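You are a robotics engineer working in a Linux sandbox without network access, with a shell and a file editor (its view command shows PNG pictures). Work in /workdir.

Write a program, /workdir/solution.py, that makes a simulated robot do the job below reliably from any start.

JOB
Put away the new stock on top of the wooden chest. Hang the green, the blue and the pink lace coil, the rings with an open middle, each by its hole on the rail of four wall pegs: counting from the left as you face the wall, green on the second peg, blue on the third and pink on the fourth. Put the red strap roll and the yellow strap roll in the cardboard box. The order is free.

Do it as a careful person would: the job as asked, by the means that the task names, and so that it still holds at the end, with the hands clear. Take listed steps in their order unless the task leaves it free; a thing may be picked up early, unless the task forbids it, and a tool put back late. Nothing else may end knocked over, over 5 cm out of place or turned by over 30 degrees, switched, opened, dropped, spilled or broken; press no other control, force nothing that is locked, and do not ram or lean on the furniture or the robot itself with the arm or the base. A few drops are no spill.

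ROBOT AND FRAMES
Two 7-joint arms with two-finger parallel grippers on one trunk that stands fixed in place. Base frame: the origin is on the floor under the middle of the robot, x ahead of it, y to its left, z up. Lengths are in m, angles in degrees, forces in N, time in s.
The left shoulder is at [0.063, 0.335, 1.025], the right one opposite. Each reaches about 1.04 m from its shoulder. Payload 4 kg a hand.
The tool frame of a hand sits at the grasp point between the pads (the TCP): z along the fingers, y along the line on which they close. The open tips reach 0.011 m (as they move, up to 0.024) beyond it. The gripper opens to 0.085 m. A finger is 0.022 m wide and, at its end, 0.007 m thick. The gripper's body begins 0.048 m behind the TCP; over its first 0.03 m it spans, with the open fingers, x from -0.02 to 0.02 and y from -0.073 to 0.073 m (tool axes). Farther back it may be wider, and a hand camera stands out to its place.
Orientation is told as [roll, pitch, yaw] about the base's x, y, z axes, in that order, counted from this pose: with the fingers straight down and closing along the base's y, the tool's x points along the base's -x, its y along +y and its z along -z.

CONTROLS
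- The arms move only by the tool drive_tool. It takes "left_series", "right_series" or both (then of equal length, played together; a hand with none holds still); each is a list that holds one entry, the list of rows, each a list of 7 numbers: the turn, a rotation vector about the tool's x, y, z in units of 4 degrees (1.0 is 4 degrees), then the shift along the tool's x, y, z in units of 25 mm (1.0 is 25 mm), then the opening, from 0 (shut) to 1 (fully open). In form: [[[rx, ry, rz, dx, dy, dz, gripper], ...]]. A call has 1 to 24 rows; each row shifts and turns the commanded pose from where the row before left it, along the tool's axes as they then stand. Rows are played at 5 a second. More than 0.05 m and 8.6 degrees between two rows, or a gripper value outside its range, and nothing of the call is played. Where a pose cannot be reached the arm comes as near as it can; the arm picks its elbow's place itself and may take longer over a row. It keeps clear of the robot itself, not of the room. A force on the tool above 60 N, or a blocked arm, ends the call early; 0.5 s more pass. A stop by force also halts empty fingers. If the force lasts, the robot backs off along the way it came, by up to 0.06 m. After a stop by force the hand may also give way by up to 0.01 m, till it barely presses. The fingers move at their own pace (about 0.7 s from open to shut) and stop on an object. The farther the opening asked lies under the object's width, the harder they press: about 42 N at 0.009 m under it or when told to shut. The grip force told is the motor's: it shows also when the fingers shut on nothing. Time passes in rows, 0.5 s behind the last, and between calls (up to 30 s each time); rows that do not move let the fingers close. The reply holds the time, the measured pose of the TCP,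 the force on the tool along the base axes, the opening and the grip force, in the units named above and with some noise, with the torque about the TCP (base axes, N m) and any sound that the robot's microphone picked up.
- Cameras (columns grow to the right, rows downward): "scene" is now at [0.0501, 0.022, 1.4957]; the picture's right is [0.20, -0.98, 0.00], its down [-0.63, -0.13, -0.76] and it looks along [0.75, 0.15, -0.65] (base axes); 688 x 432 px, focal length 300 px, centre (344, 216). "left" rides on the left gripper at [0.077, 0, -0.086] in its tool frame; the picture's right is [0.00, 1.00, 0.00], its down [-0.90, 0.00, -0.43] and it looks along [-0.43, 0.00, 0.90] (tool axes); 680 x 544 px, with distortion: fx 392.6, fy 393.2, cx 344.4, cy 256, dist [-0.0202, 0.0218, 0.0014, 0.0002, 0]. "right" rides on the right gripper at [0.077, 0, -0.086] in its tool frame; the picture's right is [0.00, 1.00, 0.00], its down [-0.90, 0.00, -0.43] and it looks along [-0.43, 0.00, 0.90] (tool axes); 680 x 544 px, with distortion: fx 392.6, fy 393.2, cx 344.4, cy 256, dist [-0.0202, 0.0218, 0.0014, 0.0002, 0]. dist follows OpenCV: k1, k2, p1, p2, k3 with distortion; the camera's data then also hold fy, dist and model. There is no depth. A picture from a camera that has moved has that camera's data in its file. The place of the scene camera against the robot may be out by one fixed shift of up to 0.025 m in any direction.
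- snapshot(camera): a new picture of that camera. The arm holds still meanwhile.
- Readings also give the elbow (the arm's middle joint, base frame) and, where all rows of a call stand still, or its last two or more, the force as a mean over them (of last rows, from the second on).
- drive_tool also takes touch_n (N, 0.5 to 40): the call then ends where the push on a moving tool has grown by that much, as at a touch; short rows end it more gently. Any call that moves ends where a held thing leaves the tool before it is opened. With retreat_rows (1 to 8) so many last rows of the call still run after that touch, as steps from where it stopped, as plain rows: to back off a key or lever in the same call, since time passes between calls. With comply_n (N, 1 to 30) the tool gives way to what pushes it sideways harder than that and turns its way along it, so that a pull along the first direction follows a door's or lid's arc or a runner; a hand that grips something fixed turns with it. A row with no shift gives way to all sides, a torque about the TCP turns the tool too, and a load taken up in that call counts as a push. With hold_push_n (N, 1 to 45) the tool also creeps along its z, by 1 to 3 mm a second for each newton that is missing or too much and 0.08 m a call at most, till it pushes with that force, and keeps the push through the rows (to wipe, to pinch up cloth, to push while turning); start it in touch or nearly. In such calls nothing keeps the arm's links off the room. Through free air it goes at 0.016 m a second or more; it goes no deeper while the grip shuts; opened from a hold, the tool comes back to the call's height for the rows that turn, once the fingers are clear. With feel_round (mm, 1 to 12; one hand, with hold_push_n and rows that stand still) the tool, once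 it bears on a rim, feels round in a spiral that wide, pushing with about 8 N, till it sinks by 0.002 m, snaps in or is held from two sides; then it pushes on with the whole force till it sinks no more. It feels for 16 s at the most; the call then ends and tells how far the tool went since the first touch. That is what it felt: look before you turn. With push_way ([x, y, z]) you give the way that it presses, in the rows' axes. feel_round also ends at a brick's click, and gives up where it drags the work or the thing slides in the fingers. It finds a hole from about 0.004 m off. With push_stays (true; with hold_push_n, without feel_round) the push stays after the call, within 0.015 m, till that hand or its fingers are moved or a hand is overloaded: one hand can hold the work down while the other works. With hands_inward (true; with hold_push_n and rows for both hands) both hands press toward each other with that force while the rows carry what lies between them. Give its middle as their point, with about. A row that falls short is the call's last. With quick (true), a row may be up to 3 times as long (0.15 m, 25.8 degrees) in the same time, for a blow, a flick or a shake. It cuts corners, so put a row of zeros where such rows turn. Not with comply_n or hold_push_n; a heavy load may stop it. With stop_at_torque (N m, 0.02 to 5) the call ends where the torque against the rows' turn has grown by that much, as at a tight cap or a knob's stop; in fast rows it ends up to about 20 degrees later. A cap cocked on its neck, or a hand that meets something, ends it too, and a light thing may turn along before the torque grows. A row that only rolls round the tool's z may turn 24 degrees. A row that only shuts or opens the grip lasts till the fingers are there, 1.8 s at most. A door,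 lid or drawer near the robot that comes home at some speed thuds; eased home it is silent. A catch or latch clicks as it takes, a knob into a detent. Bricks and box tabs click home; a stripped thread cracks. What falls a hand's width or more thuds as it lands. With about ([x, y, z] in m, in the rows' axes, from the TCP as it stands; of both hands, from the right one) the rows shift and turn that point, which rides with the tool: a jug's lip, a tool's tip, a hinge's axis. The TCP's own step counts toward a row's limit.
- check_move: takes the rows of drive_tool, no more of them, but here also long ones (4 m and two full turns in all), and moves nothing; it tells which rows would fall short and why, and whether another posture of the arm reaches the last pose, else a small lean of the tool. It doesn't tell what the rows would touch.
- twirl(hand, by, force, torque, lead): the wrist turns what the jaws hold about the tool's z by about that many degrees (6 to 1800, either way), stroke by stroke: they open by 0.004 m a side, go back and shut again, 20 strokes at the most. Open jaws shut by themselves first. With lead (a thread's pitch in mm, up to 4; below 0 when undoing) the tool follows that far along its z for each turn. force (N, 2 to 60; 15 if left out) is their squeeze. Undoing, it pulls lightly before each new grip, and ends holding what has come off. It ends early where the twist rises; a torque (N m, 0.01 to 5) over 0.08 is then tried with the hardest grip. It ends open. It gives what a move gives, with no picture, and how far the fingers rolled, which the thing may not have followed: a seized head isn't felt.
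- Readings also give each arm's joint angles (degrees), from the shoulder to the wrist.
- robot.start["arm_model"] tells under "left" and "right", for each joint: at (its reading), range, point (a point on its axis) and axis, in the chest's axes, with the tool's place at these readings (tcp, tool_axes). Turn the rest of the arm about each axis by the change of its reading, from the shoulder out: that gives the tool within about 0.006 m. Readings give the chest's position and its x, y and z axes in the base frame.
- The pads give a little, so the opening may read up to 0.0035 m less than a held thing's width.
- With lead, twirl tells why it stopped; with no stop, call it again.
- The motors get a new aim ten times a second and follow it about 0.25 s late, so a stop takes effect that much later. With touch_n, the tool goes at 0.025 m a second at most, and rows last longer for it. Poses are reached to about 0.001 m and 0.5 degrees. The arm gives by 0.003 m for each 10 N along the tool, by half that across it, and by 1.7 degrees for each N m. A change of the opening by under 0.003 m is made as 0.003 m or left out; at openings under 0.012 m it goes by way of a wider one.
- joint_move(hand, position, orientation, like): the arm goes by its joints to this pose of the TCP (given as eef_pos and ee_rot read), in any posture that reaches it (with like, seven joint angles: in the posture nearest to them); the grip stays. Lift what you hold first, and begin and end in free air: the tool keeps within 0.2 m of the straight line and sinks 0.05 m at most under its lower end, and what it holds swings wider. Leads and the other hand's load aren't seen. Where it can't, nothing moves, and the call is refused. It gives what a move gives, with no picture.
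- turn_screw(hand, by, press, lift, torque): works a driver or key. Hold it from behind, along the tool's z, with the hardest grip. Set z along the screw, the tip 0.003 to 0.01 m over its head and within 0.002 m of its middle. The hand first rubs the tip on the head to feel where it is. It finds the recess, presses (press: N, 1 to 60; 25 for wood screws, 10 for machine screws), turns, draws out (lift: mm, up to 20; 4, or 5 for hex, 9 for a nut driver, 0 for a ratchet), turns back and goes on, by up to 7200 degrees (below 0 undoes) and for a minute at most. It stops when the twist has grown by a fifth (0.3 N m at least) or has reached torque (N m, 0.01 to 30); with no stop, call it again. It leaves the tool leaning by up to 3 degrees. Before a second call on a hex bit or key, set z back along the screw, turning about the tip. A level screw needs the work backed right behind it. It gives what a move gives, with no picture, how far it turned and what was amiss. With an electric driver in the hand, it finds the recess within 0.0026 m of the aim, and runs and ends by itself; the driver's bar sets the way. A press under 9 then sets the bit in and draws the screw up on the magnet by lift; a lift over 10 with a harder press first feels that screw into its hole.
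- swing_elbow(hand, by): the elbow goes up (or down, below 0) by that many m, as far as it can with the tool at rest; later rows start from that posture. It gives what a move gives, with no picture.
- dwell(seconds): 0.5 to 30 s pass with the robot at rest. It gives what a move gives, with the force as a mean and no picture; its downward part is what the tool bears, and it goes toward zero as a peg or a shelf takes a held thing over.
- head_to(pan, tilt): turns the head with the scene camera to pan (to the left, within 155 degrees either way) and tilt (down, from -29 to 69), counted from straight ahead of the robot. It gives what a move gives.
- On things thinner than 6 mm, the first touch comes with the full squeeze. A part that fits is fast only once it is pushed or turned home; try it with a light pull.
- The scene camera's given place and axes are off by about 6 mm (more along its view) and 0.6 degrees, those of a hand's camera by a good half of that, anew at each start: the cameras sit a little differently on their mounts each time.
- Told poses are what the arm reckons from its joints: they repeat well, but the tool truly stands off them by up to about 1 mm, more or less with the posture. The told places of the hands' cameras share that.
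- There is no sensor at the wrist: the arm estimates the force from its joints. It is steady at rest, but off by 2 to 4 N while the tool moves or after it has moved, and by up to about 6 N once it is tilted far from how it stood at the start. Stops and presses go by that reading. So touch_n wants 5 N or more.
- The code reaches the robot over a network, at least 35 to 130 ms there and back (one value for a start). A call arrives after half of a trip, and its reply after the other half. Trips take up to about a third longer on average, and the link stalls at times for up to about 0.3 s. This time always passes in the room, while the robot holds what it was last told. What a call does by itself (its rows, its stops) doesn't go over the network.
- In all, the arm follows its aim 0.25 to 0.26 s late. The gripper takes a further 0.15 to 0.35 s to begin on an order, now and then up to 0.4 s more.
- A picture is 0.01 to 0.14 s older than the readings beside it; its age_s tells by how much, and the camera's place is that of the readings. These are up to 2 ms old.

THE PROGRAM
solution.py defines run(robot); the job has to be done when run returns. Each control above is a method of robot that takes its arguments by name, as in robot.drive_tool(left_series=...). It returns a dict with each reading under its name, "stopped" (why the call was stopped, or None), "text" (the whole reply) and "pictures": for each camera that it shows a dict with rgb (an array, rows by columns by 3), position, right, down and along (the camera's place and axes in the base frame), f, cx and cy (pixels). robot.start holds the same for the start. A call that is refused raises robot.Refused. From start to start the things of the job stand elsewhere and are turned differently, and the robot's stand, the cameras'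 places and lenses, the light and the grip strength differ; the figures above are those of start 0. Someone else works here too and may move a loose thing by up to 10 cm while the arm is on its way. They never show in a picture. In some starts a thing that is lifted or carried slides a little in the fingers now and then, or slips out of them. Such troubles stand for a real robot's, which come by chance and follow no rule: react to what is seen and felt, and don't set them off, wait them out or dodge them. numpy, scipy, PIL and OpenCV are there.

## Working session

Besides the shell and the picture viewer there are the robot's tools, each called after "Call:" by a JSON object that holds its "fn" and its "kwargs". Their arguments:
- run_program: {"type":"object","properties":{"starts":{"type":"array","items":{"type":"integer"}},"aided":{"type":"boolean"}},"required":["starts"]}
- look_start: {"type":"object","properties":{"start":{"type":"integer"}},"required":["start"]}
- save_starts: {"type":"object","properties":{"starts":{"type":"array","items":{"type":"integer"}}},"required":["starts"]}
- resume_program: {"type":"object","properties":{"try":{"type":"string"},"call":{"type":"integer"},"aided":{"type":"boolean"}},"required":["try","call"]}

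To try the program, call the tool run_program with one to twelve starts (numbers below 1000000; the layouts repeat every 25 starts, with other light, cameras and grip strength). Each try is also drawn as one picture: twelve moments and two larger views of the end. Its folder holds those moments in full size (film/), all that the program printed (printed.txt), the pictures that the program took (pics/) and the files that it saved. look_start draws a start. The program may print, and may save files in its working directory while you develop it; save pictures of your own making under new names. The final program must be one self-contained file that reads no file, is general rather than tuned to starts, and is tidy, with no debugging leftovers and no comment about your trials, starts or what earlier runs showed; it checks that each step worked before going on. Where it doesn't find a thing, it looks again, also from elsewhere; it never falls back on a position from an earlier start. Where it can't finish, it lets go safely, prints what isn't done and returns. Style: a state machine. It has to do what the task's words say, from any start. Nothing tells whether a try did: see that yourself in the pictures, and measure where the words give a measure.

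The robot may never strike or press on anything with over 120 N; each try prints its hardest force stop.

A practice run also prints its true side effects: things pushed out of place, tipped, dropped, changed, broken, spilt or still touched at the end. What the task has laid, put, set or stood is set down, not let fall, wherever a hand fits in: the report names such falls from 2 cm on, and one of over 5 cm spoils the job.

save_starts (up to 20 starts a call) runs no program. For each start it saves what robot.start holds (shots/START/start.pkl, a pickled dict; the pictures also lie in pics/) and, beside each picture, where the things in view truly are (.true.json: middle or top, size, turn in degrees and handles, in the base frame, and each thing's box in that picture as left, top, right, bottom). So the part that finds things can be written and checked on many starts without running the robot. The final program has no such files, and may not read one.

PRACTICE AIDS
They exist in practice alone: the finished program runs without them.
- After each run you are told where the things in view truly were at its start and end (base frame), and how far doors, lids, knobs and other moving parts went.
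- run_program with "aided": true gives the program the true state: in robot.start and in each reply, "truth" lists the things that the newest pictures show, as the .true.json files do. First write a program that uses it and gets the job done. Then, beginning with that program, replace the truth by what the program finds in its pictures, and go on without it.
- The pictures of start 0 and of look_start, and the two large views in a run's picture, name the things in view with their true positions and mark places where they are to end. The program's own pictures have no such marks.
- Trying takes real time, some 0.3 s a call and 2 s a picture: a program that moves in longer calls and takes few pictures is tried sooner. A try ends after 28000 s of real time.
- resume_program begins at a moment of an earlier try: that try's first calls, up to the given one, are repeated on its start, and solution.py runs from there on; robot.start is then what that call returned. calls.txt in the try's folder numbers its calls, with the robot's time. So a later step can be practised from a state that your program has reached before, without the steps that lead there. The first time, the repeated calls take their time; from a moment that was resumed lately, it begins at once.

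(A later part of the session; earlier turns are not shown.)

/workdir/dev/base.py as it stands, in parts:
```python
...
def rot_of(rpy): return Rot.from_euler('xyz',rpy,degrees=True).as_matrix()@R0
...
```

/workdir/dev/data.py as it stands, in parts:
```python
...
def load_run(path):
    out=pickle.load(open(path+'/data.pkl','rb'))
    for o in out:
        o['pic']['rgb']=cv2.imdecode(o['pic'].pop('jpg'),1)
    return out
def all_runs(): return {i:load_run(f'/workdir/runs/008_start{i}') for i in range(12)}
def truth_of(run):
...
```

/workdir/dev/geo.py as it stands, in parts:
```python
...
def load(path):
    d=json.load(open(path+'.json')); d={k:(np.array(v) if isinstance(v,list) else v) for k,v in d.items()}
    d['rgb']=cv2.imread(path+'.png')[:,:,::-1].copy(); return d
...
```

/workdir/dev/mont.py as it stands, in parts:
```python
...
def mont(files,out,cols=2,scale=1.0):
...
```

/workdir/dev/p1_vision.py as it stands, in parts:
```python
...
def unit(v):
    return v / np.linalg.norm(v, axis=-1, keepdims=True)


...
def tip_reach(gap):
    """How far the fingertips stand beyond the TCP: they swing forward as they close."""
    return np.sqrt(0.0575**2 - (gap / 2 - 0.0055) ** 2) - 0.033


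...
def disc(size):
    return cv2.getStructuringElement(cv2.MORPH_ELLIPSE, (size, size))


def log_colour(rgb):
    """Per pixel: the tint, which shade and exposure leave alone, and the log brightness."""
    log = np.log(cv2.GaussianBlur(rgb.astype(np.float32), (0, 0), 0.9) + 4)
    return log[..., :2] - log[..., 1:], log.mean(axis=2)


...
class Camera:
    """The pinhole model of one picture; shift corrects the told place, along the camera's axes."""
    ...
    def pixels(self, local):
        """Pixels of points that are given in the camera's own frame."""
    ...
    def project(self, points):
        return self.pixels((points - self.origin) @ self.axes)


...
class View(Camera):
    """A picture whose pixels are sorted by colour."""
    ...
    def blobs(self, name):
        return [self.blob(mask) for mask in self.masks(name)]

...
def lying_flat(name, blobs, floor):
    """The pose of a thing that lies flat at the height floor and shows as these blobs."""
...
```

```bash
cd /workdir; cat dev/base.py; cat dev/data.py; cat dev/t_vis.py; cat dev/geo.py; cat dev/mont.py; cat solution.py | tail -120
```

```text
import numpy as np, cv2, pickle
from scipy.spatial.transform import Rotation as Rot
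R0=np.diag([-1.,1,-1])
def rot_of(rpy): return Rot.from_euler('xyz',rpy,degrees=True).as_matrix()@R0
def rpy_of(R): return Rot.from_matrix(R@R0).as_euler('xyz',degrees=True)
def hand_rot(yaw,tilt,spin=0):
    # camera on top / far side; fingers lean by tilt toward heading yaw
    return Rot.from_euler('ZY',[yaw,-tilt],degrees=True).as_matrix()@np.diag([1.,-1,-1])@Rot.from_euler('z',spin,degrees=True).as_matrix()
class Bot:
    def __init__(s,robot):
        s.r=robot; s.last=robot.start; s.grip={'left':1.,'right':1.}; s.shots=[]
    def pose(s,h): return np.array(s.last[h+'_eef_pos']),rot_of(s.last[h+'_ee_rot'])
    def show(s,h,tag=''):
        l=s.last; print(tag,h,l['clock'],l[h+'_eef_pos'],l[h+'_ee_rot'],'q',l[h+'_joint angles'],'el',l[h+'_elbow'],'F',l[h+'_contact_force'],'gap',l[h+'_finger_gap'],l[h+'_grip_force'],l['stopped'])
    def rows(s,h,p,R,g,step=0.04,turn=8,n=None):
        p0,Ra=s.pose(h); w=Rot.from_matrix(Ra.T@R).as_rotvec()
        n=n or max(1,int(np.ceil(max(np.linalg.norm(p-p0)/step,np.degrees(np.linalg.norm(w))/turn))))
        out=[]
        for k in range(n):
            Rk=Ra@Rot.from_rotvec(w*k/n).as_matrix()
            out.append(list(np.degrees(w/n)/4)+list(Rk.T@(p-p0)/n/0.025)+[g])
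        return [[float(x) for x in r] for r in out]
    def move(s,h,p,R,g=None,step=0.04,turn=8,**kw):
        if g is not None: s.grip[h]=g
        p=np.array(p,float)
        rows=s.rows(h,p,R,s.grip[h],step,turn)
        for i in range(0,len(rows),24):
            s.last=s.r.drive_tool(**{h+'_series':[rows[i:i+24]]},**kw)
            if s.last['stopped']: break
        pp,RR=s.pose(h)
        s.show(h,'err %.4f %.2f pics %s'%(np.linalg.norm(pp-p),np.degrees(Rot.from_matrix(RR.T@R).magnitude()),list(s.last.get('pictures',{}))))
    def snap(s,c,tag=''):
        r=s.r.snapshot(camera=c)
        s.shots.append((c,tag,r))
        pickle.dump(s.shots,open('shots.pkl','wb'))
        return r
def ik(h,p,R):
    s=1 if h=='left' else -1
    d=np.array(p)-0.3095*R[:,2]-np.array([0.06,0.33*s,1.0246])
    L=np.linalg.norm(d); a,b=0.4208,0.3143
    if L>a+b: return None
    az=np.arctan2(d[1],d[0]); q4=np.arccos((L*L-a*a-b*b)/(2*a*b))
    q2=np.arccos(d[2]/L)-np.arctan2(b*np.sin(q4),a+b*np.cos(q4))
    W=Rot.from_euler('ZY',[az,q2+q4]).as_matrix().T@R@np.diag([-1.,-1,1])
    q5,q6,q7=Rot.from_matrix(W).as_euler('ZYZ',degrees=True)
    if abs(q5)>90: q5,q6,q7=q5-np.sign(q5)*180,-q6,q7-np.sign(q7)*180
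    return [float(x) for x in (-s*np.degrees(az),np.degrees(q2),0,np.degrees(q4),s*q5,q6,s*q7)]
def jm(b,h,p,R):
    q=ik(h,p,R); print('like',np.round(q,1))
    b.last=b.r.joint_move(hand=h,position=[float(x) for x in p],orientation=[float(x) for x in rpy_of(R)],like=q)
    pp,RR=b.pose(h)
    b.show(h,'JM err %.4f %.2f'%(np.linalg.norm(pp-p),np.degrees(Rot.from_matrix(RR.T@R).magnitude())))
def hold(b,h,g,n=1):
    b.grip[h]=g; b.last=b.r.drive_tool(**{h+'_series':[[[0,0,0,0,0,0,g]]*n]}); b.show(h,'hold')
def fk(h,q):
    s=1 if h=='left' else -1
    q=np.radians(q)
    Rz=lambda a:Rot.from_euler('z',a).as_matrix(); Ry=lambda a:Rot.from_euler('y',a).as_matrix()
    A=Rz(-s*q[0])@Ry(q[1]); B=A@Rz(s*q[2])@Ry(q[3]); C=B@Rz(s*q[4])@Ry(q[5])@Rz(s*q[6])
    return np.array([0.06,0.33*s,1.0246])+A[:,2]*0.4208+B[:,2]*0.3143+C[:,2]*0.3095, C@np.diag([-1.,-1,1])
def follow(b,h,poses):
    p,R=b.pose(h); rows=[]
    for pn,Rn in poses:
        rows.append([float(x) for x in list(np.degrees(Rot.from_matrix(R.T@Rn).as_rotvec())/4)+list(R.T@(pn-p)/0.025)+[b.grip[h]]]); p,R=pn,Rn
    b.last=b.r.drive_tool(**{h+'_series':[rows]})
    pp,RR=b.pose(h)
    b.show(h,'err %.4f %.2f'%(np.linalg.norm(pp-p),np.degrees(Rot.from_matrix(RR.T@R).magnitude())))
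import pickle,glob,cv2,numpy as np
def load_run(path):
    out=pickle.load(open(path+'/data.pkl','rb'))
    for o in out:
        o['pic']['rgb']=cv2.imdecode(o['pic'].pop('jpg'),1)
    return out
def all_runs(): return {i:load_run(f'/workdir/runs/008_start{i}') for i in range(12)}
def truth_of(run):
    T=[o for o in run if o['tag']=='head'][0]['truth']; out={}
    rolls=[]
    for t in T:
        if t['name']=='lace coil': out[{0.077:'green',0.084:'blue',0.085:'pink'}[t['size'][0]]]=t
        elif t['name']=='wide strap roll': rolls.append(t)
        elif t['name']=='order box': out['box']=t
        elif 'peg' in t['name']: out[t['name'].split()[0]]=t
    out['red'],out['yellow']=rolls
    for o in run:
        for t in o['truth']:
            if t['name']=='narrow strap roll': out['purple']=t
    return out
import sys,pickle,time; sys.path.insert(0,'/workdir/dev')
from data import *; from vis import *
from base import rot_of
np.set_printoptions(precision=1,suppress=True,linewidth=200)
D=all_runs(); E={}; CAL={}
for i,run in D.items():
    T=truth_of(run); st=pickle.load(open(f'/workdir/shots/{i}/start.pkl','rb'))
    wood={};shift={'scene':np.zeros(3)}
    for o in run:
        if o['tag'] in('over','head'): wood[o['cam']]=wood_tint(o['pic']['rgb'])
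        if o['tag']=='over':
            h=o['cam']; t=time.time()
            a=finger_shift([o['pic'],st['pictures'][h]],[o['pose'],(np.array(st[h+'_eef_pos']),rot_of(st[h+'_ee_rot']))])
            pv=[p for p in run if p['tag']=='peg' and p['cam']==h]
            b=finger_shift([p['pic'] for p in pv],[p['pose'] for p in pv])
            shift[h]=a; print(i,h,'shift',a*1e3,b*1e3,'wood',wood[h]*100,wood_tint(pv[0]['pic']['rgb'])*100,'%.2fs'%(time.time()-t))
    CAL[i]=(wood,shift)
    for o in run:
        if o['tag']=='peg': continue
        v=View(o['pic'],shift[o['cam']],wood[o['cam']])
        for name in SHAPES:
            if name not in T: continue
            c=np.array(T[name]['centre'])
            bl=[b for b in v.blobs(name) if np.linalg.norm(np.cross(c-b.origin,b.ray))<(0.04 if name!='box' else 0.08)]
            if not bl or bl[0].whole<0.85: 
                if o['tag']=='head': print('   missing',i,name,[b.whole for b in bl])
                continue
            th=lying_flat(name,bl[:1],0.86)
            e=th.centre-c; yaw=np.degrees(np.arctan2(th.axes[1,0],th.axes[0,0]))
            ey=(yaw-T[name]['yaw']+90)%180-90 if name in PEG_OF or name=='box' else 0
            E.setdefault((o['tag'].split()[0],name),[]).append([e[0]*1e3,e[1]*1e3,ey,th.misfit*1e3])
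for k,v in sorted(E.items()):
    v=np.array(v); print(k,len(v),'mean',v.mean(0),'sd',v.std(0),'max',np.abs(v).max(0))
pickle.dump(CAL,open('/workdir/dev/cal.pkl','wb'))
import numpy as np,cv2,json
def load(path):
    d=json.load(open(path+'.json')); d={k:(np.array(v) if isinstance(v,list) else v) for k,v in d.items()}
    d['rgb']=cv2.imread(path+'.png')[:,:,::-1].copy(); return d
def K(d): return np.array([[d['f'],0,d['cx']],[0,d.get('fy',d['f']),d['cy']],[0,0,1.]])
def ray(d,uv):
    uv=np.array(uv,float).reshape(-1,1,2)
    n=cv2.undistortPoints(uv,K(d),d.get('dist',np.zeros(5))).reshape(-1,2)
    r=n[:,:1]*d['right']+n[:,1:]*d['down']+d['along']
    return r/np.linalg.norm(r,axis=1,keepdims=True)
def proj(d,P):
    P=np.array(P,float).reshape(-1,3)-d['position']
    c=np.stack([P@d['right'],P@d['down'],P@d['along']],1)
    return cv2.projectPoints(c,np.zeros(3),np.zeros(3),K(d),d.get('dist',np.zeros(5)))[0].reshape(-1,2)
def tri(obs):
    A=np.zeros((3,3));b=np.zeros(3)
    for d,uv in obs:
        r=ray(d,uv)[0];M=np.eye(3)-np.outer(r,r);A+=M;b+=M@d['position']
    p=np.linalg.solve(A,b); return p,[np.round(proj(d,p)[0]-uv,1) for d,uv in obs]
def onz(d,uv,z,ax=2):
    r=ray(d,uv); return d['position']+r*((z-d['position'][ax])/r[:,ax])[:,None]
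import sys,cv2,numpy as np,os
def mont(files,out,cols=2,scale=1.0):
    ims=[]
    for f in files:
        im=cv2.imread(f) if isinstance(f,str) else f
        if scale!=1: im=cv2.resize(im,None,fx=scale,fy=scale,interpolation=cv2.INTER_AREA)
        if isinstance(f,str): cv2.putText(im,os.path.basename(f)[:-4],(5,15),0,0.5,(0,255,255),1)
        ims.append(im)
    H=max(i.shape[0] for i in ims); W=max(i.shape[1] for i in ims)
    ims=[cv2.copyMakeBorder(i,0,H-i.shape[0],0,W-i.shape[1],0) for i in ims]
    while len(ims)%cols: ims.append(np.zeros_like(ims[0]))
    cv2.imwrite(out,np.vstack([np.hstack(ims[i:i+cols]) for i in range(0,len(ims),cols)]))
if __name__=='__main__':
    mont(sys.argv[4:],sys.argv[1],int(sys.argv[2]),float(sys.argv[3]))
import numpy as np, cv2, pickle
from scipy.spatial.transform import Rotation as Rot
R0=np.diag([-1.,1,-1])
def rot_of(rpy): return Rot.from_euler('xyz',rpy,degrees=True).as_matrix()@R0
def rpy_of(R): return Rot.from_matrix(R@R0).as_euler('xyz',degrees=True)
def hand_rot(yaw,tilt,spin=0):
    # camera on top / far side; fingers lean by tilt toward heading yaw
    return Rot.from_euler('ZY',[yaw,-tilt],degrees=True).as_matrix()@np.diag([1.,-1,-1])@Rot.from_euler('z',spin,degrees=True).as_matrix()
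class Bot:
    def __init__(s,robot):
        s.r=robot; s.last=robot.start; s.grip={'left':1.,'right':1.}; s.shots=[]
    def pose(s,h): return np.array(s.last[h+'_eef_pos']),rot_of(s.last[h+'_ee_rot'])
    def show(s,h,tag=''):
        l=s.last; print(tag,h,l['clock'],l[h+'_eef_pos'],l[h+'_ee_rot'],'q',l[h+'_joint angles'],'el',l[h+'_elbow'],'F',l[h+'_contact_force'],'gap',l[h+'_finger_gap'],l[h+'_grip_force'],l['stopped'])
    def rows(s,h,p,R,g,step=0.04,turn=8,n=None):
        p0,Ra=s.pose(h); w=Rot.from_matrix(Ra.T@R).as_rotvec()
        n=n or max(1,int(np.ceil(max(np.linalg.norm(p-p0)/step,np.degrees(np.linalg.norm(w))/turn))))
        out=[]
        for k in range(n):
            Rk=Ra@Rot.from_rotvec(w*k/n).as_matrix()
            out.append(list(np.degrees(w/n)/4)+list(Rk.T@(p-p0)/n/0.025)+[g])
        return [[float(x) for x in r] for r in out]
    def move(s,h,p,R,g=None,step=0.04,turn=8,**kw):
        if g is not None: s.grip[h]=g
        p=np.array(p,float)
        rows=s.rows(h,p,R,s.grip[h],step,turn)
        for i in range(0,len(rows),24):
            s.last=s.r.drive_tool(**{h+'_series':[rows[i:i+24]]},**kw)
            if s.last['stopped']: break
        pp,RR=s.pose(h)
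        s.show(h,'err %.4f %.2f pics %s'%(np.linalg.norm(pp-p),np.degrees(Rot.from_matrix(RR.T@R).magnitude()),list(s.last.get('pictures',{}))))
    def snap(s,c,tag=''):
        r=s.r.snapshot(camera=c)
        s.shots.append((c,tag,r))
        pickle.dump(s.shots,open('shots.pkl','wb'))
        return r
def ik(h,p,R):
    s=1 if h=='left' else -1
    d=np.array(p)-0.3095*R[:,2]-np.array([0.06,0.33*s,1.0246])
    L=np.linalg.norm(d); a,b=0.4208,0.3143
    if L>a+b: return None
    az=np.arctan2(d[1],d[0]); q4=np.arccos((L*L-a*a-b*b)/(2*a*b))
    q2=np.arccos(d[2]/L)-np.arctan2(b*np.sin(q4),a+b*np.cos(q4))
    W=Rot.from_euler('ZY',[az,q2+q4]).as_matrix().T@R@np.diag([-1.,-1,1])
    q5,q6,q7=Rot.from_matrix(W).as_euler('ZYZ',degrees=True)
    if abs(q5)>90: q5,q6,q7=q5-np.sign(q5)*180,-q6,q7-np.sign(q7)*180
    return [float(x) for x in (-s*np.degrees(az),np.degrees(q2),0,np.degrees(q4),s*q5,q6,s*q7)]
def jm(b,h,p,R):
    q=ik(h,p,R); print('like',np.round(q,1))
    b.last=b.r.joint_move(hand=h,position=[float(x) for x in p],orientation=[float(x) for x in rpy_of(R)],like=q)
    pp,RR=b.pose(h)
    b.show(h,'JM err %.4f %.2f'%(np.linalg.norm(pp-p),np.degrees(Rot.from_matrix(RR.T@R).magnitude())))
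def hold(b,h,g,n=1):
    b.grip[h]=g; b.last=b.r.drive_tool(**{h+'_series':[[[0,0,0,0,0,0,g]]*n]}); b.show(h,'hold')
def fk(h,q):
    s=1 if h=='left' else -1
    q=np.radians(q)
    Rz=lambda a:Rot.from_euler('z',a).as_matrix(); Ry=lambda a:Rot.from_euler('y',a).as_matrix()
    A=Rz(-s*q[0])@Ry(q[1]); B=A@Rz(s*q[2])@Ry(q[3]); C=B@Rz(s*q[4])@Ry(q[5])@Rz(s*q[6])
    return np.array([0.06,0.33*s,1.0246])+A[:,2]*0.4208+B[:,2]*0.3143+C[:,2]*0.3095, C@np.diag([-1.,-1,1])
def follow(b,h,poses):
    p,R=b.pose(h); rows=[]
    for pn,Rn in poses:
        rows.append([float(x) for x in list(np.degrees(Rot.from_matrix(R.T@Rn).as_rotvec())/4)+list(R.T@(pn-p)/0.025)+[b.grip[h]]]); p,R=pn,Rn
    b.last=b.r.drive_tool(**{h+'_series':[rows]})
    pp,RR=b.pose(h)
    b.show(h,'err %.4f %.2f'%(np.linalg.norm(pp-p),np.degrees(Rot.from_matrix(RR.T@R).magnitude())))
CAM=np.array([0.077,0,-0.086])
def run(robot):
    b=Bot(robot); out=[]
    def snap(c,tag):
        r=robot.snapshot(camera=c); pic=dict(r['pictures'][c]); 
        pic['jpg']=cv2.imencode('.png',pic.pop('rgb'))[1]
        out.append(dict(cam=c,tag=tag,pic=pic,truth=r['truth'],pose=b.pose(c) if c!='scene' else None,gap=b.last.get(c+'_finger_gap')))
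        return r['truth']
    def go(h,p,R):
        try: jm(b,h,np.array(p),R); return True
        except Exception as e: print('fail',h,p,e); return False
    for h,sg in (('left',1),('right',-1)):
        go(h,[0.45,0.25*sg,1.22],hand_rot(-15*sg,55))
    for h,sg in (('left',1),('right',-1)): snap(h,'over')
    for h,sg in (('left',1),('right',-1)):
        go(h,[0.33,0.33*sg,1.10],hand_rot(0,10))
    b.last=robot.head_to(pan=0,tilt=35)
    T=snap('scene','head')
    pegs={t['name'].split()[0]:np.array(t['top']) for t in T if 'peg' in t['name']}
    wall=pegs['second'][0]+0.065; yc=pegs['second'][1]-0.08
    for h,sg in (('left',1),('right',-1)):
        for dy,hd in ((0.2,-12),(0.05,-12)):
            R=hand_rot(hd*sg,68)
            if go(h,np.array([wall-0.35,yc+dy*sg,1.46])-R@CAM,R): snap(h,'peg')
        for t in T:
            if 'centre' not in t or 'drawer' in t['name'] or 'narrow' in t['name']: continue
            c=np.array(t['centre'])
            if (c[1]>0)!=(h=='left'): continue
            az=np.degrees(np.arctan2(c[1]-0.33*sg,c[0]-0.06))
            H=0.34 if 'box' in t['name'] else 0.24
            for tilt in (20,30,40,50,60):
                R=hand_rot(az,tilt); axis=R@np.array([-np.sin(np.radians(17)),0,np.cos(np.radians(17))])
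                p=c-H*axis-R@CAM
                q=ik(h,p,R)
                if q and q[3]>20:
                    if go(h,p,R): snap(h,'look '+t['name'])
                    break
        go(h,[0.33,0.33*sg,1.10],hand_rot(0,10))
    pickle.dump(out,open('data.pkl','wb'))
```

```bash
cd /workdir; ls runs/008_start4/pics | grep png; python3 dev/mont.py /tmp/m.png 3 0.8 $(ls runs/008_start4/pics/*.png | sed -n '4,12p')
```

```text
000_left.png
000_right.png
000_scene.png
005_left.png
006_right.png
011_scene.png
013_left.png
016_left.png
018_left.png
021_left.png
023_left.png
027_right.png
029_right.png
032_right.png
034_right.png
036_right.png
```

View /tmp/m.png

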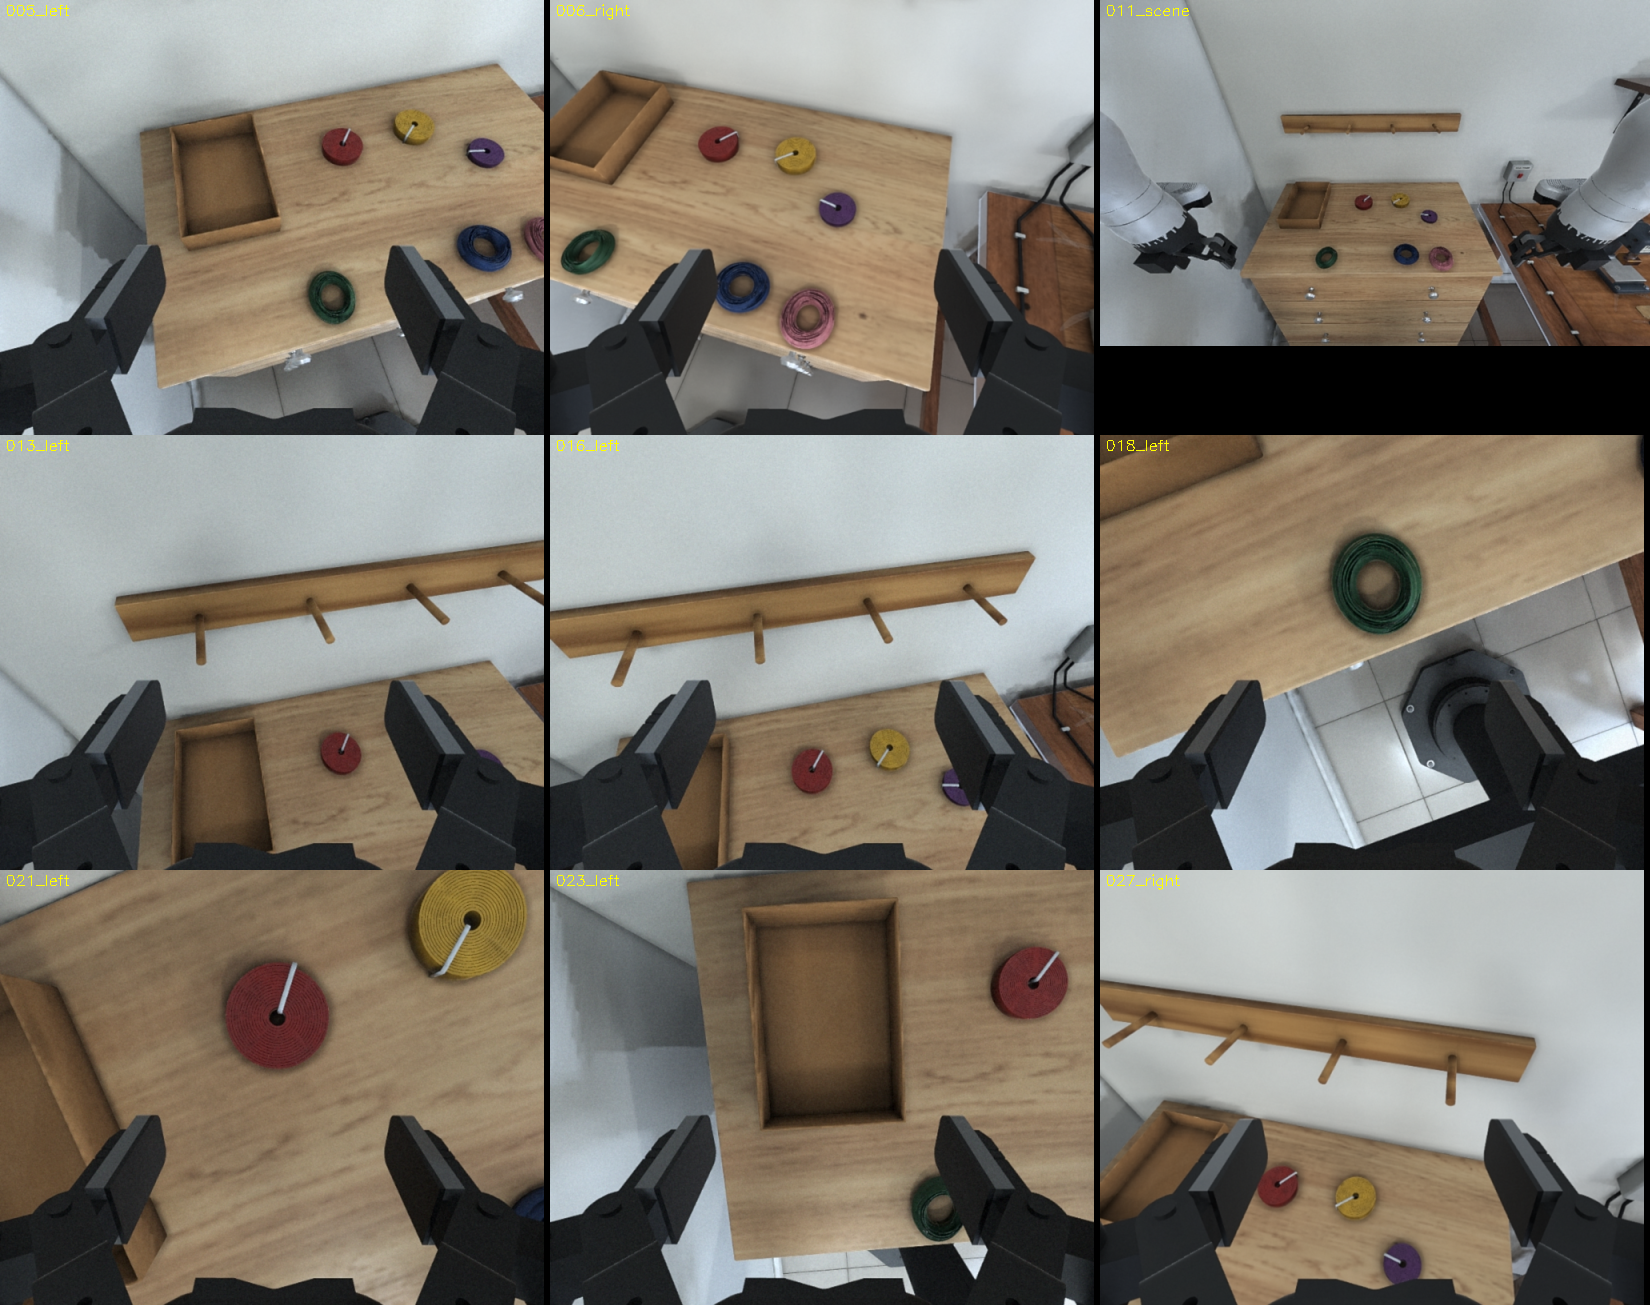

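```bash
cd /workdir; cat > dev/t_truecal.py <<'E'
import sys,pickle,time; sys.path.insert(0,'/workdir/dev')
from data import *; from vis import *
from base import rot_of
from scipy.optimize import least_squares
np.set_printoptions(precision=1,suppress=True,linewidth=200)
D=all_runs(); CAL=pickle.load(open('dev/cal.pkl','rb')); OUT={}
sift=cv2.SIFT_create(3000,contrastThreshold=0.01)
for i,run in D.items():
    T=truth_of(run); wood,shift=CAL[i]
    for h in('left','right'):
        obs=[o for o in run if o['cam']==h]
        # rectified matching on the top plane
        R=[]
        for o in obs:
            v=View(o['pic'],np.zeros(3),wood[h])
            gx,gy=np.meshgrid(np.arange(1.0,0.44,-0.001),np.arange(0.45,-0.45,-0.001),indexing='ij')
            P=np.stack([gx,gy,np.full_like(gx,0.86)],-1); px=v.project(P).astype(np.float32)
            ok=((P-v.origin)@v.axes[:,2]>0.05)
            g=cv2.remap(v.brightness,px[...,0],px[...,1],cv2.INTER_LINEAR)
            m=cv2.remap(v.has('wood',0.12).astype(np.uint8),px[...,0],px[...,1],cv2.INTER_NEAREST)*ok
            m=cv2.erode(cv2.morphologyEx(m.astype(np.uint8),cv2.MORPH_CLOSE,disc(5)),disc(9))
            g=cv2.GaussianBlur(g,(0,0),1.2)-cv2.GaussianBlur(g,(0,0),5)
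            R.append((v,g,m,P))
        M=[]
        for a in range(len(R)):
            for b in range(a+1,len(R)):
                va,ga,ma,P=R[a]; vb,gb,mb,_=R[b]
                for r in range(40,520,25):
                    for c in range(40,860,25):
                        if ma[r-20:r+21,c-20:c+21].min()==0 or mb[r-32:r+33,c-32:c+33].min()==0: continue
                        s=cv2.matchTemplate(gb[r-32:r+33,c-32:c+33],ga[r-20:r+21,c-20:c+21],cv2.TM_CCOEFF_NORMED)
                        y,x=np.unravel_index(s.argmax(),s.shape)
                        if s.max()<0.75 or not(0<x<24 and 0<y<24): continue
                        dx=(s[y,x+1]-s[y,x-1])/2/(2*s[y,x]-s[y,x+1]-s[y,x-1]); dy=(s[y+1,x]-s[y-1,x])/2/(2*s[y,x]-s[y+1,x]-s[y-1,x])
                        pa=P[r,c]; pb=pa-np.array([y+dy-12,x+dx-12,0])*0.001
                        M.append((a,b,(pa-va.origin)@va.axes,(pb-vb.origin)@vb.axes))
        S=[]
        for k,o in enumerate(obs):
            v=R[k][0]
            for name in('red','yellow','pink','blue','green'):
                c=np.array(T[name]['centre'])
                bl=[b for b in v.blobs(name) if np.linalg.norm(np.cross(c-b.origin,b.ray))<0.03 and b.whole>0.95]
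                if bl:
                    th=lying_flat(name,bl[:1],0.86)
                    if th.misfit<0.0012: S.append((k,(th.centre-v.origin)@v.axes,c))
        O=np.array([r[0].origin for r in R]); A=np.array([r[0].axes for r in R])
        ia=np.array([m[0] for m in M]); ib=np.array([m[1] for m in M]); la=np.array([m[2] for m in M]); lb=np.array([m[3] for m in M])
        ik=np.array([s[0] for s in S]); ls=np.array([s[1] for s in S]); cs=np.array([s[2] for s in S])
        def hit(x,idx,l,z):
            o=O[idx]+A[idx]@x[:3]; d=np.einsum('nij,nj->ni',A[idx],Rotation.from_rotvec(x[3:6]).apply(l))
            return (o+d*((z-o[:,2])/d[:,2])[:,None])[:,:2]
        def res(x):
            return np.concatenate([((hit(x,ia,la,0.86)-hit(x,ib,lb,0.86))/0.002).ravel(),((hit(x,ik,ls,cs[:,2])-cs[:,:2])/0.0007).ravel(),x[:3]/0.005,x[3:6]/0.008])
        s=least_squares(res,np.zeros(6),loss='soft_l1',x_scale=0.003)
        J=s.jac; sd=np.sqrt(np.diag(np.linalg.inv(J.T@J)))
        x=s.x; f=np.array([0,0.026,0.122]) # finger tips in camera frame
        eff=x[:3]+np.cross(x[3:6],f)
        print(i,h,len(M),len(S),'shift',x[:3]*1e3,'+-',sd[:3]*1e3,'rot',np.degrees(x[3:6])*10,'eff',eff*1e3,'finger',shift[h]*1e3,'diff',(shift[h]-eff)*1e3,'rms %.2f'%np.sqrt(np.mean(res(x)[2*len(M):-6]**2*0.49)))
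        OUT[i,h]=x
pickle.dump(OUT,open('dev/truecal.pkl','wb'))
E
python3 dev/t_truecal.py
```

```text
0 left 288 10 shift [2.8 4.1 5.5] +- [0.4 0.4 0.2] rot [-2.8  3.2  0.6] eff [3.4 4.7 5.3] finger [2.8 2.6 4.6] diff [-0.6 -2.1 -0.7] rms 1.04
0 right 287 9 shift [-2.8 -0.8  0.6] +- [0.4 0.4 0.2] rot [-2.5  2.3  0.7] eff [-2.4 -0.2  0.5] finger [-2.4 -0.4  0.8] diff [-0.  -0.2  0.3] rms 0.69
1 left 392 11 shift [-1.   2.3 -0.9] +- [0.3 0.3 0.2] rot [2.4 1.6 0.5] eff [-0.7  1.7 -0.8] finger [0.2 2.4 0.4] diff [0.9 0.7 1.2] rms 1.04
1 right 317 7 shift [-2.9  0.4  5.3] +- [0.4 0.5 0.2] rot [-0.2  4.3  4.4] eff [-2.2  0.5  5.3] finger [ 1.  -1.6  5. ] diff [ 3.2 -2.1 -0.2] rms 0.94
2 left 346 10 shift [ 0.5 -1.3  4.6] +- [0.4 0.3 0.2] rot [ 0.8  3.8 -1.9] eff [ 1.4 -1.5  4.6] finger [ 1.2 -3.6  4. ] diff [-0.2 -2.1 -0.6] rms 1.21
2 right 109 12 shift [-1.8 -1.8 -0. ] +- [0.5 0.4 0.3] rot [0.6 0.7 3.3] eff [-1.9 -1.9  0. ] finger [-1.4 -1.8  1.3] diff [0.5 0.1 1.3] rms 1.16
3 left 428 11 shift [4.  1.4 5.7] +- [0.4 0.3 0.1] rot [-1.2  0.9 -1.6] eff [4.2 1.7 5.6] finger [3.6 1.6 6.4] diff [-0.6 -0.1  0.8] rms 1.24
3 right 296 6 shift [ 1.9  1.4 -4.2] +- [0.4 0.4 0.2] rot [-1.2  0.3 -1.1] eff [ 2.   1.7 -4.2] finger [ 0.6 -1.2 -7. ] diff [-1.4 -2.9 -2.7] rms 0.86
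4 left 256 10 shift [0.2 3.5 1.9] +- [0.4 0.4 0.2] rot [-7.3  0.4 -1.2] eff [0.3 5.  1.6] finger [0.6 3.6 1.8] diff [ 0.3 -1.4  0.3] rms 1.11
4 right 137 12 shift [ 0.5  2.4 -0.6] +- [0.4 0.5 0.3] rot [ 1.6  0.7 -0.2] eff [ 0.7  2.1 -0.5] finger [0.6 2.6 1.2] diff [-0.1  0.5  1.7] rms 1.33
5 left 247 10 shift [ 5.9  0.9 -2.7] +- [0.4 0.4 0.2] rot [-4.3  1.8  1.6] eff [ 6.2  1.8 -2.9] finger [ 6.  -0.4 -2.2] diff [-0.2 -2.2  0.6] rms 1.10
5 right 272 14 shift [2.2 1.7 8.7] +- [0.4 0.4 0.2] rot [-1.   1.2 -3. ] eff [2.6 1.9 8.6] finger [3.2 0.4 8. ] diff [ 0.6 -1.5 -0.6] rms 1.45
6 left 318 4 shift [-0.2  2.5 -2. ] +- [0.7 0.6 0.2] rot [-3.3 -1.3 -1.5] eff [-0.4  3.2 -2.1] finger [-0.2  4.1 -1.8] diff [0.2 0.9 0.3] rms 0.92
6 right 390 13 shift [-0.8 -1.1  3.7] +- [0.3 0.3 0.2] rot [ 0.2  0.2 -1.9] eff [-0.7 -1.1  3.7] finger [0.2 1.  3.2] diff [ 0.9  2.1 -0.5] rms 1.38
7 left 327 10 shift [2.8 1.5 3.2] +- [0.4 0.4 0.2] rot [-2.4  1.5 -0.1] eff [3.1 2.  3. ] finger [3.2 1.  3.2] diff [ 0.1 -0.9  0.2] rms 0.94
7 right 277 11 shift [4.6 2.8 2.7] +- [0.3 0.4 0.2] rot [ 0.2 -0.1 -0.9] eff [4.7 2.7 2.7] finger [5.4 0.8 2.8] diff [ 0.7 -1.9  0.1] rms 1.22
8 left 202 7 shift [ 3.5  1.7 -3.4] +- [0.6 0.5 0.3] rot [-1.3 -2.6 -0.5] eff [ 3.   2.  -3.5] finger [ 1.4 -0.2 -0.4] diff [-1.5 -2.2  3.1] rms 0.78
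8 right 352 13 shift [-0.5 -3.6 -0.7] +- [0.4 0.3 0.2] rot [-3.7 -1.   0.3] eff [-0.7 -2.8 -0.9] finger [ 0.8 -3.   0.4] diff [ 1.5 -0.2  1.3] rms 1.27
9 left 343 13 shift [-3.4 -1.3 -3.4] +- [0.3 0.3 0.2] rot [ 1.3 -1.1 -5.4] eff [-3.4 -1.5 -3.3] finger [-3.  -1.8 -2.6] diff [ 0.4 -0.2  0.7] rms 0.62
9 right 216 7 shift [ 1.5  2.4 -0.8] +- [0.7 0.7 0.3] rot [ 0.5  0.1 -0.3] eff [ 1.5  2.3 -0.8] finger [2.6 0.8 0.4] diff [ 1.1 -1.5  1.2] rms 1.30
10 left 283 9 shift [-0.8  0.1 -0.7] +- [0.4 0.4 0.2] rot [ 1.1 -2.8  0.3] eff [-1.5 -0.1 -0.6] finger [-2.4 -2.6 -0.6] diff [-0.9 -2.4  0. ] rms 1.18
10 right 252 9 shift [ 2.6  1.6 -1.5] +- [0.4 0.5 0.2] rot [4.  3.3 4.2] eff [ 3.1  0.7 -1.3] finger [ 1.6 -1.   0.8] diff [-1.5 -1.7  2.1] rms 1.52
11 left 464 9 shift [0.7 1.5 7.7] +- [0.4 0.3 0.2] rot [-3.   2.5 -0.3] eff [1.3 2.1 7.6] finger [2.2 2.6 7.8] diff [1.  0.5 0.2] rms 0.95
11 right 218 12 shift [ 2.5  3.3 -0.4] +- [0.4 0.4 0.2] rot [-1.  -1.7 -2.5] eff [ 2.3  3.5 -0.4] finger [1.6 1.6 0.1] diff [-0.7 -1.9  0.5] rms 1.00
```

```bash
cd /workdir; cat > /tmp/o.py <<'E'
import sys,pickle,time; sys.path.insert(0,'/workdir/dev')
from data import *; from vis import *; from mont import mont
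TC=pickle.load(open('dev/truecal.pkl','rb')); ims=[]
for i,h in ((0,'right'),(7,'left'),(3,'left')):
    run=load_run(f'runs/008_start{i}')
    o=[o for o in run if o['cam']==h and o['tag']=='over'][0]
    x=TC[i,h]; c=Camera(o['pic'],x[:3]); c.axes=c.axes@Rotation.from_rotvec(x[3:]).as_matrix()
    p,R=o['pose']; hg=0.0425; tip=tip_reach(0.085)
    im=(255*(o['pic']['rgb'][:,:,::-1]/255.)**0.55).astype(np.uint8)
    im=cv2.resize(im,None,fx=4,fy=4,interpolation=cv2.INTER_CUBIC)
    for s in(1,-1):
        for a in(0.011,-0.011):
            for b in (hg,hg+0.0075):
                for z in(tip,tip-0.0375):
                    u=c.project(p+R@np.array([a,s*b,z])); cv2.circle(im,tuple(((u+0.5)*4).astype(int)),3,(0,0,255),-1)
    ims+= [im[290*4:470*4,70*4:230*4],im[290*4:470*4,460*4:620*4]]
    print(o['gap'],(np.array(o['pic']['position'])-p)@R)
mont(ims,'/tmp/m.png',3,0.9)
E
python3 /tmp/o.py
```

```text
0.0851 [ 0.07538113 -0.0004457  -0.08664927]
0.0851 [ 0.07641901 -0.00066868 -0.08586063]
0.0851 [ 0.07653342 -0.00059263 -0.08579181]
```

View /tmp/m.png

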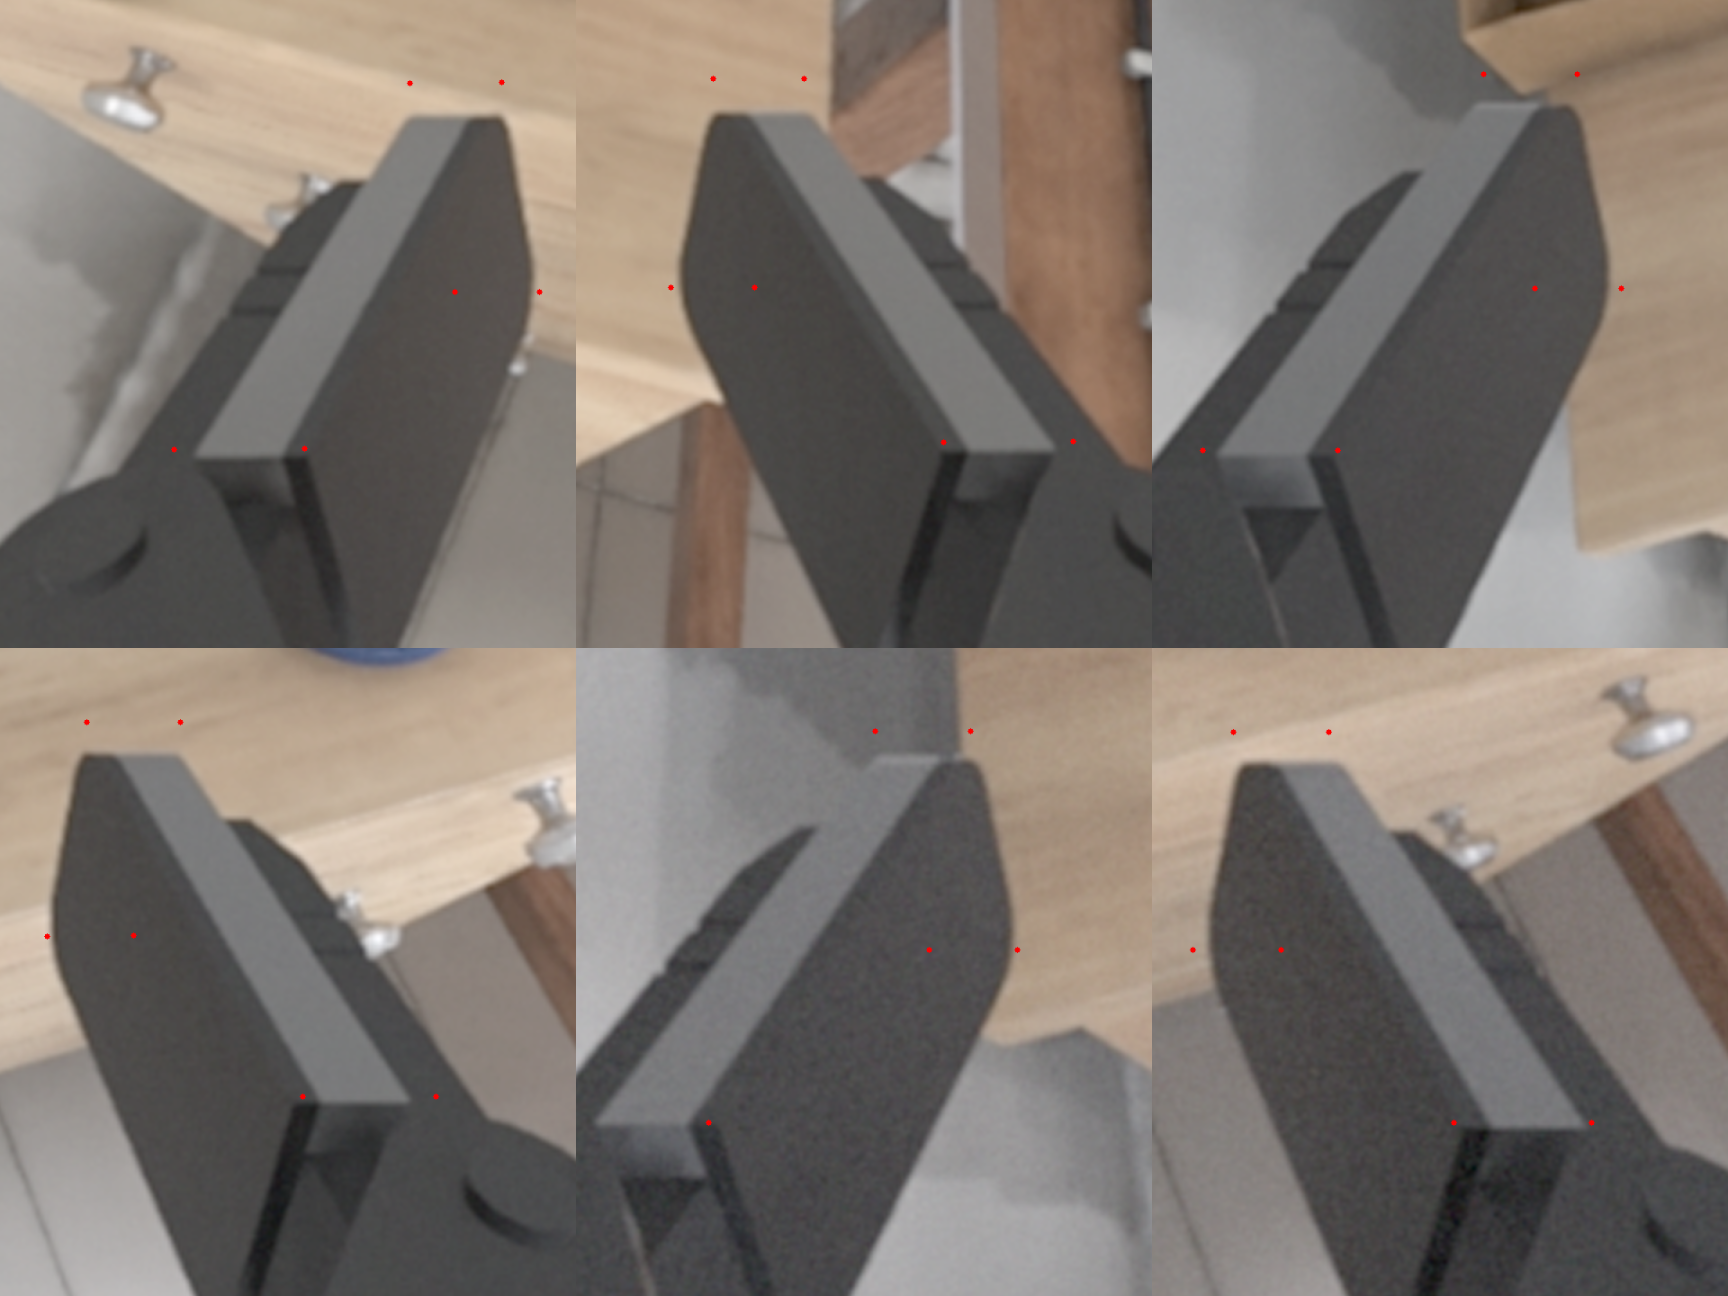

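```bash
cd /workdir; cat > /tmp/o.py <<'E'
import sys,pickle,time; sys.path.insert(0,'/workdir/dev')
from data import *; from vis import *; from mont import mont
from base import rot_of
np.set_printoptions(precision=2,suppress=True,linewidth=200)
TC=pickle.load(open('dev/truecal.pkl','rb'))
L=[]
for i in range(12):
    st=pickle.load(open(f'/workdir/shots/{i}/start.pkl','rb'))
    for h in('left','right'):
        c=Camera(st['pictures'][h]); R=rot_of(st[h+'_ee_rot']); p=np.array(st[h+'_eef_pos'])
        A=R.T@c.axes
        L.append(list((c.origin-p)@R*1e3)+[np.degrees(np.arctan2(-A[0,2],A[2,2])),A[1,2]*57.3,A[0,0]*57.3])
L=np.array(L); print(L.mean(0),L.std(0))
print({k:v for k,v in st['pictures']['left'].items() if k!='rgb'})
a=np.radians(L[:,3].mean()); M=np.array([[0,-np.cos(a),-np.sin(a)],[1,0,0],[0,-np.sin(a),np.cos(a)]]); C=L[:,:3].mean(0)/1e3
hg=0.0425; tip=tip_reach(0.085); print(tip)
edges=np.array([[[0.010,hg+0.001,tip-0.0026],[0.010,hg+0.006,tip-0.0026]],[[0.004,hg,tip],[-0.004,hg,tip]],[[-0.011,hg,tip-0.008],[-0.011,hg,tip-0.034]],[[0.011,hg+0.0013,tip-0.008],[0.011,hg+0.0013,tip-0.034]],[[0.011,hg+0.002,tip-0.037],[0.011,hg+0.006,tip-0.037]]])
D=all_runs(); O=[]
for (i,h),x in TC.items():
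    pics=[o['pic'] for o in D[i] if o['cam']==h and o['tag'] in('over','peg')]
    img=np.mean([log_colour(p['rgb'])[1] for p in pics],0); c=Camera(pics[0])
    row=[]
    for e in edges:
        for s in(1,-1):
            P=(e[0]+np.linspace(0,1,10)[:,None]*(e[1]-e[0]))*[1,s,1]
            loc=((P-C)@M-x[:3])@Rotation.from_rotvec(x[3:]).as_matrix()
            u=c.pixels(loc); w=unit(u[-1]-u[0]); n=s*np.array([-w[1],w[0]])
            t=np.arange(-8,8.01,0.1)
            prof=np.array([map_coordinates(img,(u+k*n).T[::-1],order=1).mean() for k in t])
            g=prof[20:]-prof[:-20]; k=np.abs(g).argmax(); row.append((t[k+10]*loc[:,2].mean()/c.matrix[0,0]*1e3,g[k]))
    row=np.array(row); O.append(row); print(i,h,row[:,0],row[:,1])
O=np.array(O); print(np.median(O,0).T); print(O.std(0).T)
E
python3 /tmp/o.py
```

```text
[ 76.92   0.25 -85.74  25.46   0.01  -0.  ] [0.61 0.49 0.18 0.05 0.05 0.05]
{'position': array([0.28, 0.13, 1.32]), 'right': array([0., 1., 0.]), 'down': array([ 0.9 , -0.  ,  0.43]), 'along': array([ 0.43, -0.  , -0.9 ]), 'f': 392.6, 'cx': 344.4, 'cy': 256.0, 'fy': 393.2, 'dist': array([-0.02,  0.02,  0.  ,  0.  ,  0.  ]), 'model': 'radial', 'age_s': 0.103}
0.011014202253363622
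0 left [-0.61 -0.5  -1.47  1.84 -1.67  1.28 -1.63  1.16 -0.18 -0.45] [-0.5  -0.25  0.85  0.86  0.7   0.67 -0.48 -0.51 -0.78 -0.22]
0 right [-1.36 -1.24 -0.58  0.67 -1.32  0.05 -1.23 -0.02 -0.94 -0.77] [-0.58 -0.3   0.93  0.46  0.7   0.45 -0.43 -0.47 -0.56 -0.61]
1 left [-0.29 -0.44  0.46 -0.62  0.08 -0.84  0.15 -0.77 -0.08 -0.04] [-0.18 -0.39  0.52  0.63  0.82  0.44 -0.5  -0.49 -0.64 -0.41]
1 right [-0.55 -0.8   1.97 -2.05  1.63 -1.79  1.45 -1.63  0.1  -0.29] [-0.24 -0.32  0.86  0.39  0.63  0.05 -0.42 -0.04 -0.38 -0.5 ]
2 left [-0.89 -0.72 -0.77  1.21 -1.12  0.54 -1.08  0.47 -0.42 -0.59] [-0.56 -0.34  0.89  0.84  0.73  0.66 -0.53 -0.56 -0.77 -0.33]
2 right [-1.59 -1.54 -0.37  0.28 -1.16 -0.57 -1.33 -0.89 -0.84 -0.96] [-0.61 -0.41  1.21  0.61  0.91  0.57 -0.57 -0.59 -0.84 -0.84]
3 left [-0.19  0.03 -1.43  0.67 -1.44  0.61 -1.3   0.6   0.33  0.31] [-0.5  -0.34  0.69  0.7   0.66  0.49 -0.45 -0.45 -0.73 -0.33]
3 right [-0.03  0.15 -2.22  1.94 -1.97  1.91 -1.8   1.8   0.55  0.53] [-0.59 -0.17  0.66  0.71  0.4   0.56 -0.25 -0.47 -0.62 -0.44]
4 left [-0.31 -0.4  -0.33  0.24 -0.59 -0.05 -0.56 -0.1  -0.02 -0.21] [-0.29 -0.34  0.78  0.73  0.78  0.48 -0.54 -0.54 -0.61 -0.29]
4 right [-1.54 -1.22 -0.99  0.83 -1.77 -0.14 -1.74 -0.42 -1.01 -1.01] [-0.56 -0.18  0.93  0.42  0.68  0.52 -0.47 -0.52 -0.58 -0.68]
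5 left [-0.21 -0.21 -1.16  0.63 -1.17  0.42 -1.02  0.46  0.24  0.11] [-0.37 -0.33  0.62  0.73  0.67  0.55 -0.46 -0.46 -0.66 -0.34]
5 right [-1.13 -0.96 -0.46  0.94 -1.09  0.1  -1.1  -0.04 -0.85 -0.82] [-0.53 -0.25  1.09  0.62  0.76  0.7  -0.48 -0.53 -0.71 -0.64]
6 left [-0.97 -1.   -0.09  0.06 -0.8  -0.64 -0.83 -0.68 -0.67 -0.75] [-0.2  -0.37  0.61  0.74  0.83  0.62 -0.5  -0.51 -0.73 -0.48]
6 right [-1.26 -0.98  0.36  0.24 -0.29 -0.5  -0.33 -0.57 -0.82 -0.92] [-0.51 -0.23  1.05  0.56  0.87  0.69 -0.51 -0.52 -0.71 -0.56]
7 left [-0.   -0.   -0.66  0.3  -0.71  0.26 -0.62  0.29  0.32  0.24] [-0.44 -0.36  0.71  0.73  0.74  0.51 -0.48 -0.48 -0.63 -0.29]
7 right [-1.16 -1.02 -0.69  0.72 -1.19 -0.03 -1.34 -0.24 -0.55 -0.61] [-0.66 -0.29  1.13  0.7   0.79  0.51 -0.5  -0.55 -0.77 -0.66]
8 left [-0.72 -0.3  -2.21  1.26 -1.95  1.06 -1.38  0.79  0.31  0.33] [-0.4  -0.27  0.3   0.84  0.14  0.58 -0.1  -0.53 -0.57 -0.33]
8 right [-1.46 -1.49  0.77 -0.49  0.05 -1.5  -0.12 -1.57 -0.85 -1.21] [-0.49 -0.23  0.98  0.33  0.92  0.62 -0.54 -0.51 -0.73 -0.78]
9 left [-0.15 -0.18 -0.22 -0.13 -0.19 -0.2  -0.2  -0.15  0.39  0.28] [-0.48 -0.49  0.9   0.68  0.86  0.68 -0.55 -0.56 -0.82 -0.39]
9 right [ 0.38  0.15 -0.06 -1.33  0.38 -1.03  0.3  -0.99  1.25  0.87] [-0.53 -0.5   1.07  0.68  0.79  0.67 -0.53 -0.52 -0.74 -0.77]
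10 left [-0.29 -0.26 -1.63  1.42 -1.71  1.17 -1.58  1.09  0.23  0.19] [-0.59 -0.31  0.85  0.65  0.77  0.51 -0.5  -0.51 -0.82 -0.3 ]
10 right [-1.26 -1.37 -1.96  1.98 -1.92  1.04 -1.23  0.75 -0.7  -0.93] [-0.6  -0.16  1.01  0.57  0.22  0.64 -0.1  -0.52 -0.63 -0.53]
11 left [-0.87 -1.13  0.52 -0.55 -0.08 -1.15 -0.32 -1.27 -0.48 -0.61] [-0.35 -0.49  0.89  0.93  0.82  0.6  -0.59 -0.55 -0.73 -0.32]
11 right [ 0.49 -0.5  -1.2   0.46 -0.87  0.76 -0.69  0.79  0.8   0.89] [-0.64  0.17  1.    0.6   0.7   0.6  -0.46 -0.48 -0.69 -0.58]
[[-0.66 -0.61 -0.62  0.54 -1.11  0.01 -1.05 -0.07 -0.13 -0.37]
 [-0.51 -0.31  0.89  0.68  0.75  0.57 -0.49 -0.51 -0.71 -0.46]]
[[0.6  0.52 0.98 0.96 0.86 0.91 0.75 0.88 0.61 0.61]
 [0.14 0.13 0.21 0.15 0.19 0.13 0.13 0.1  0.1  0.18]]
```

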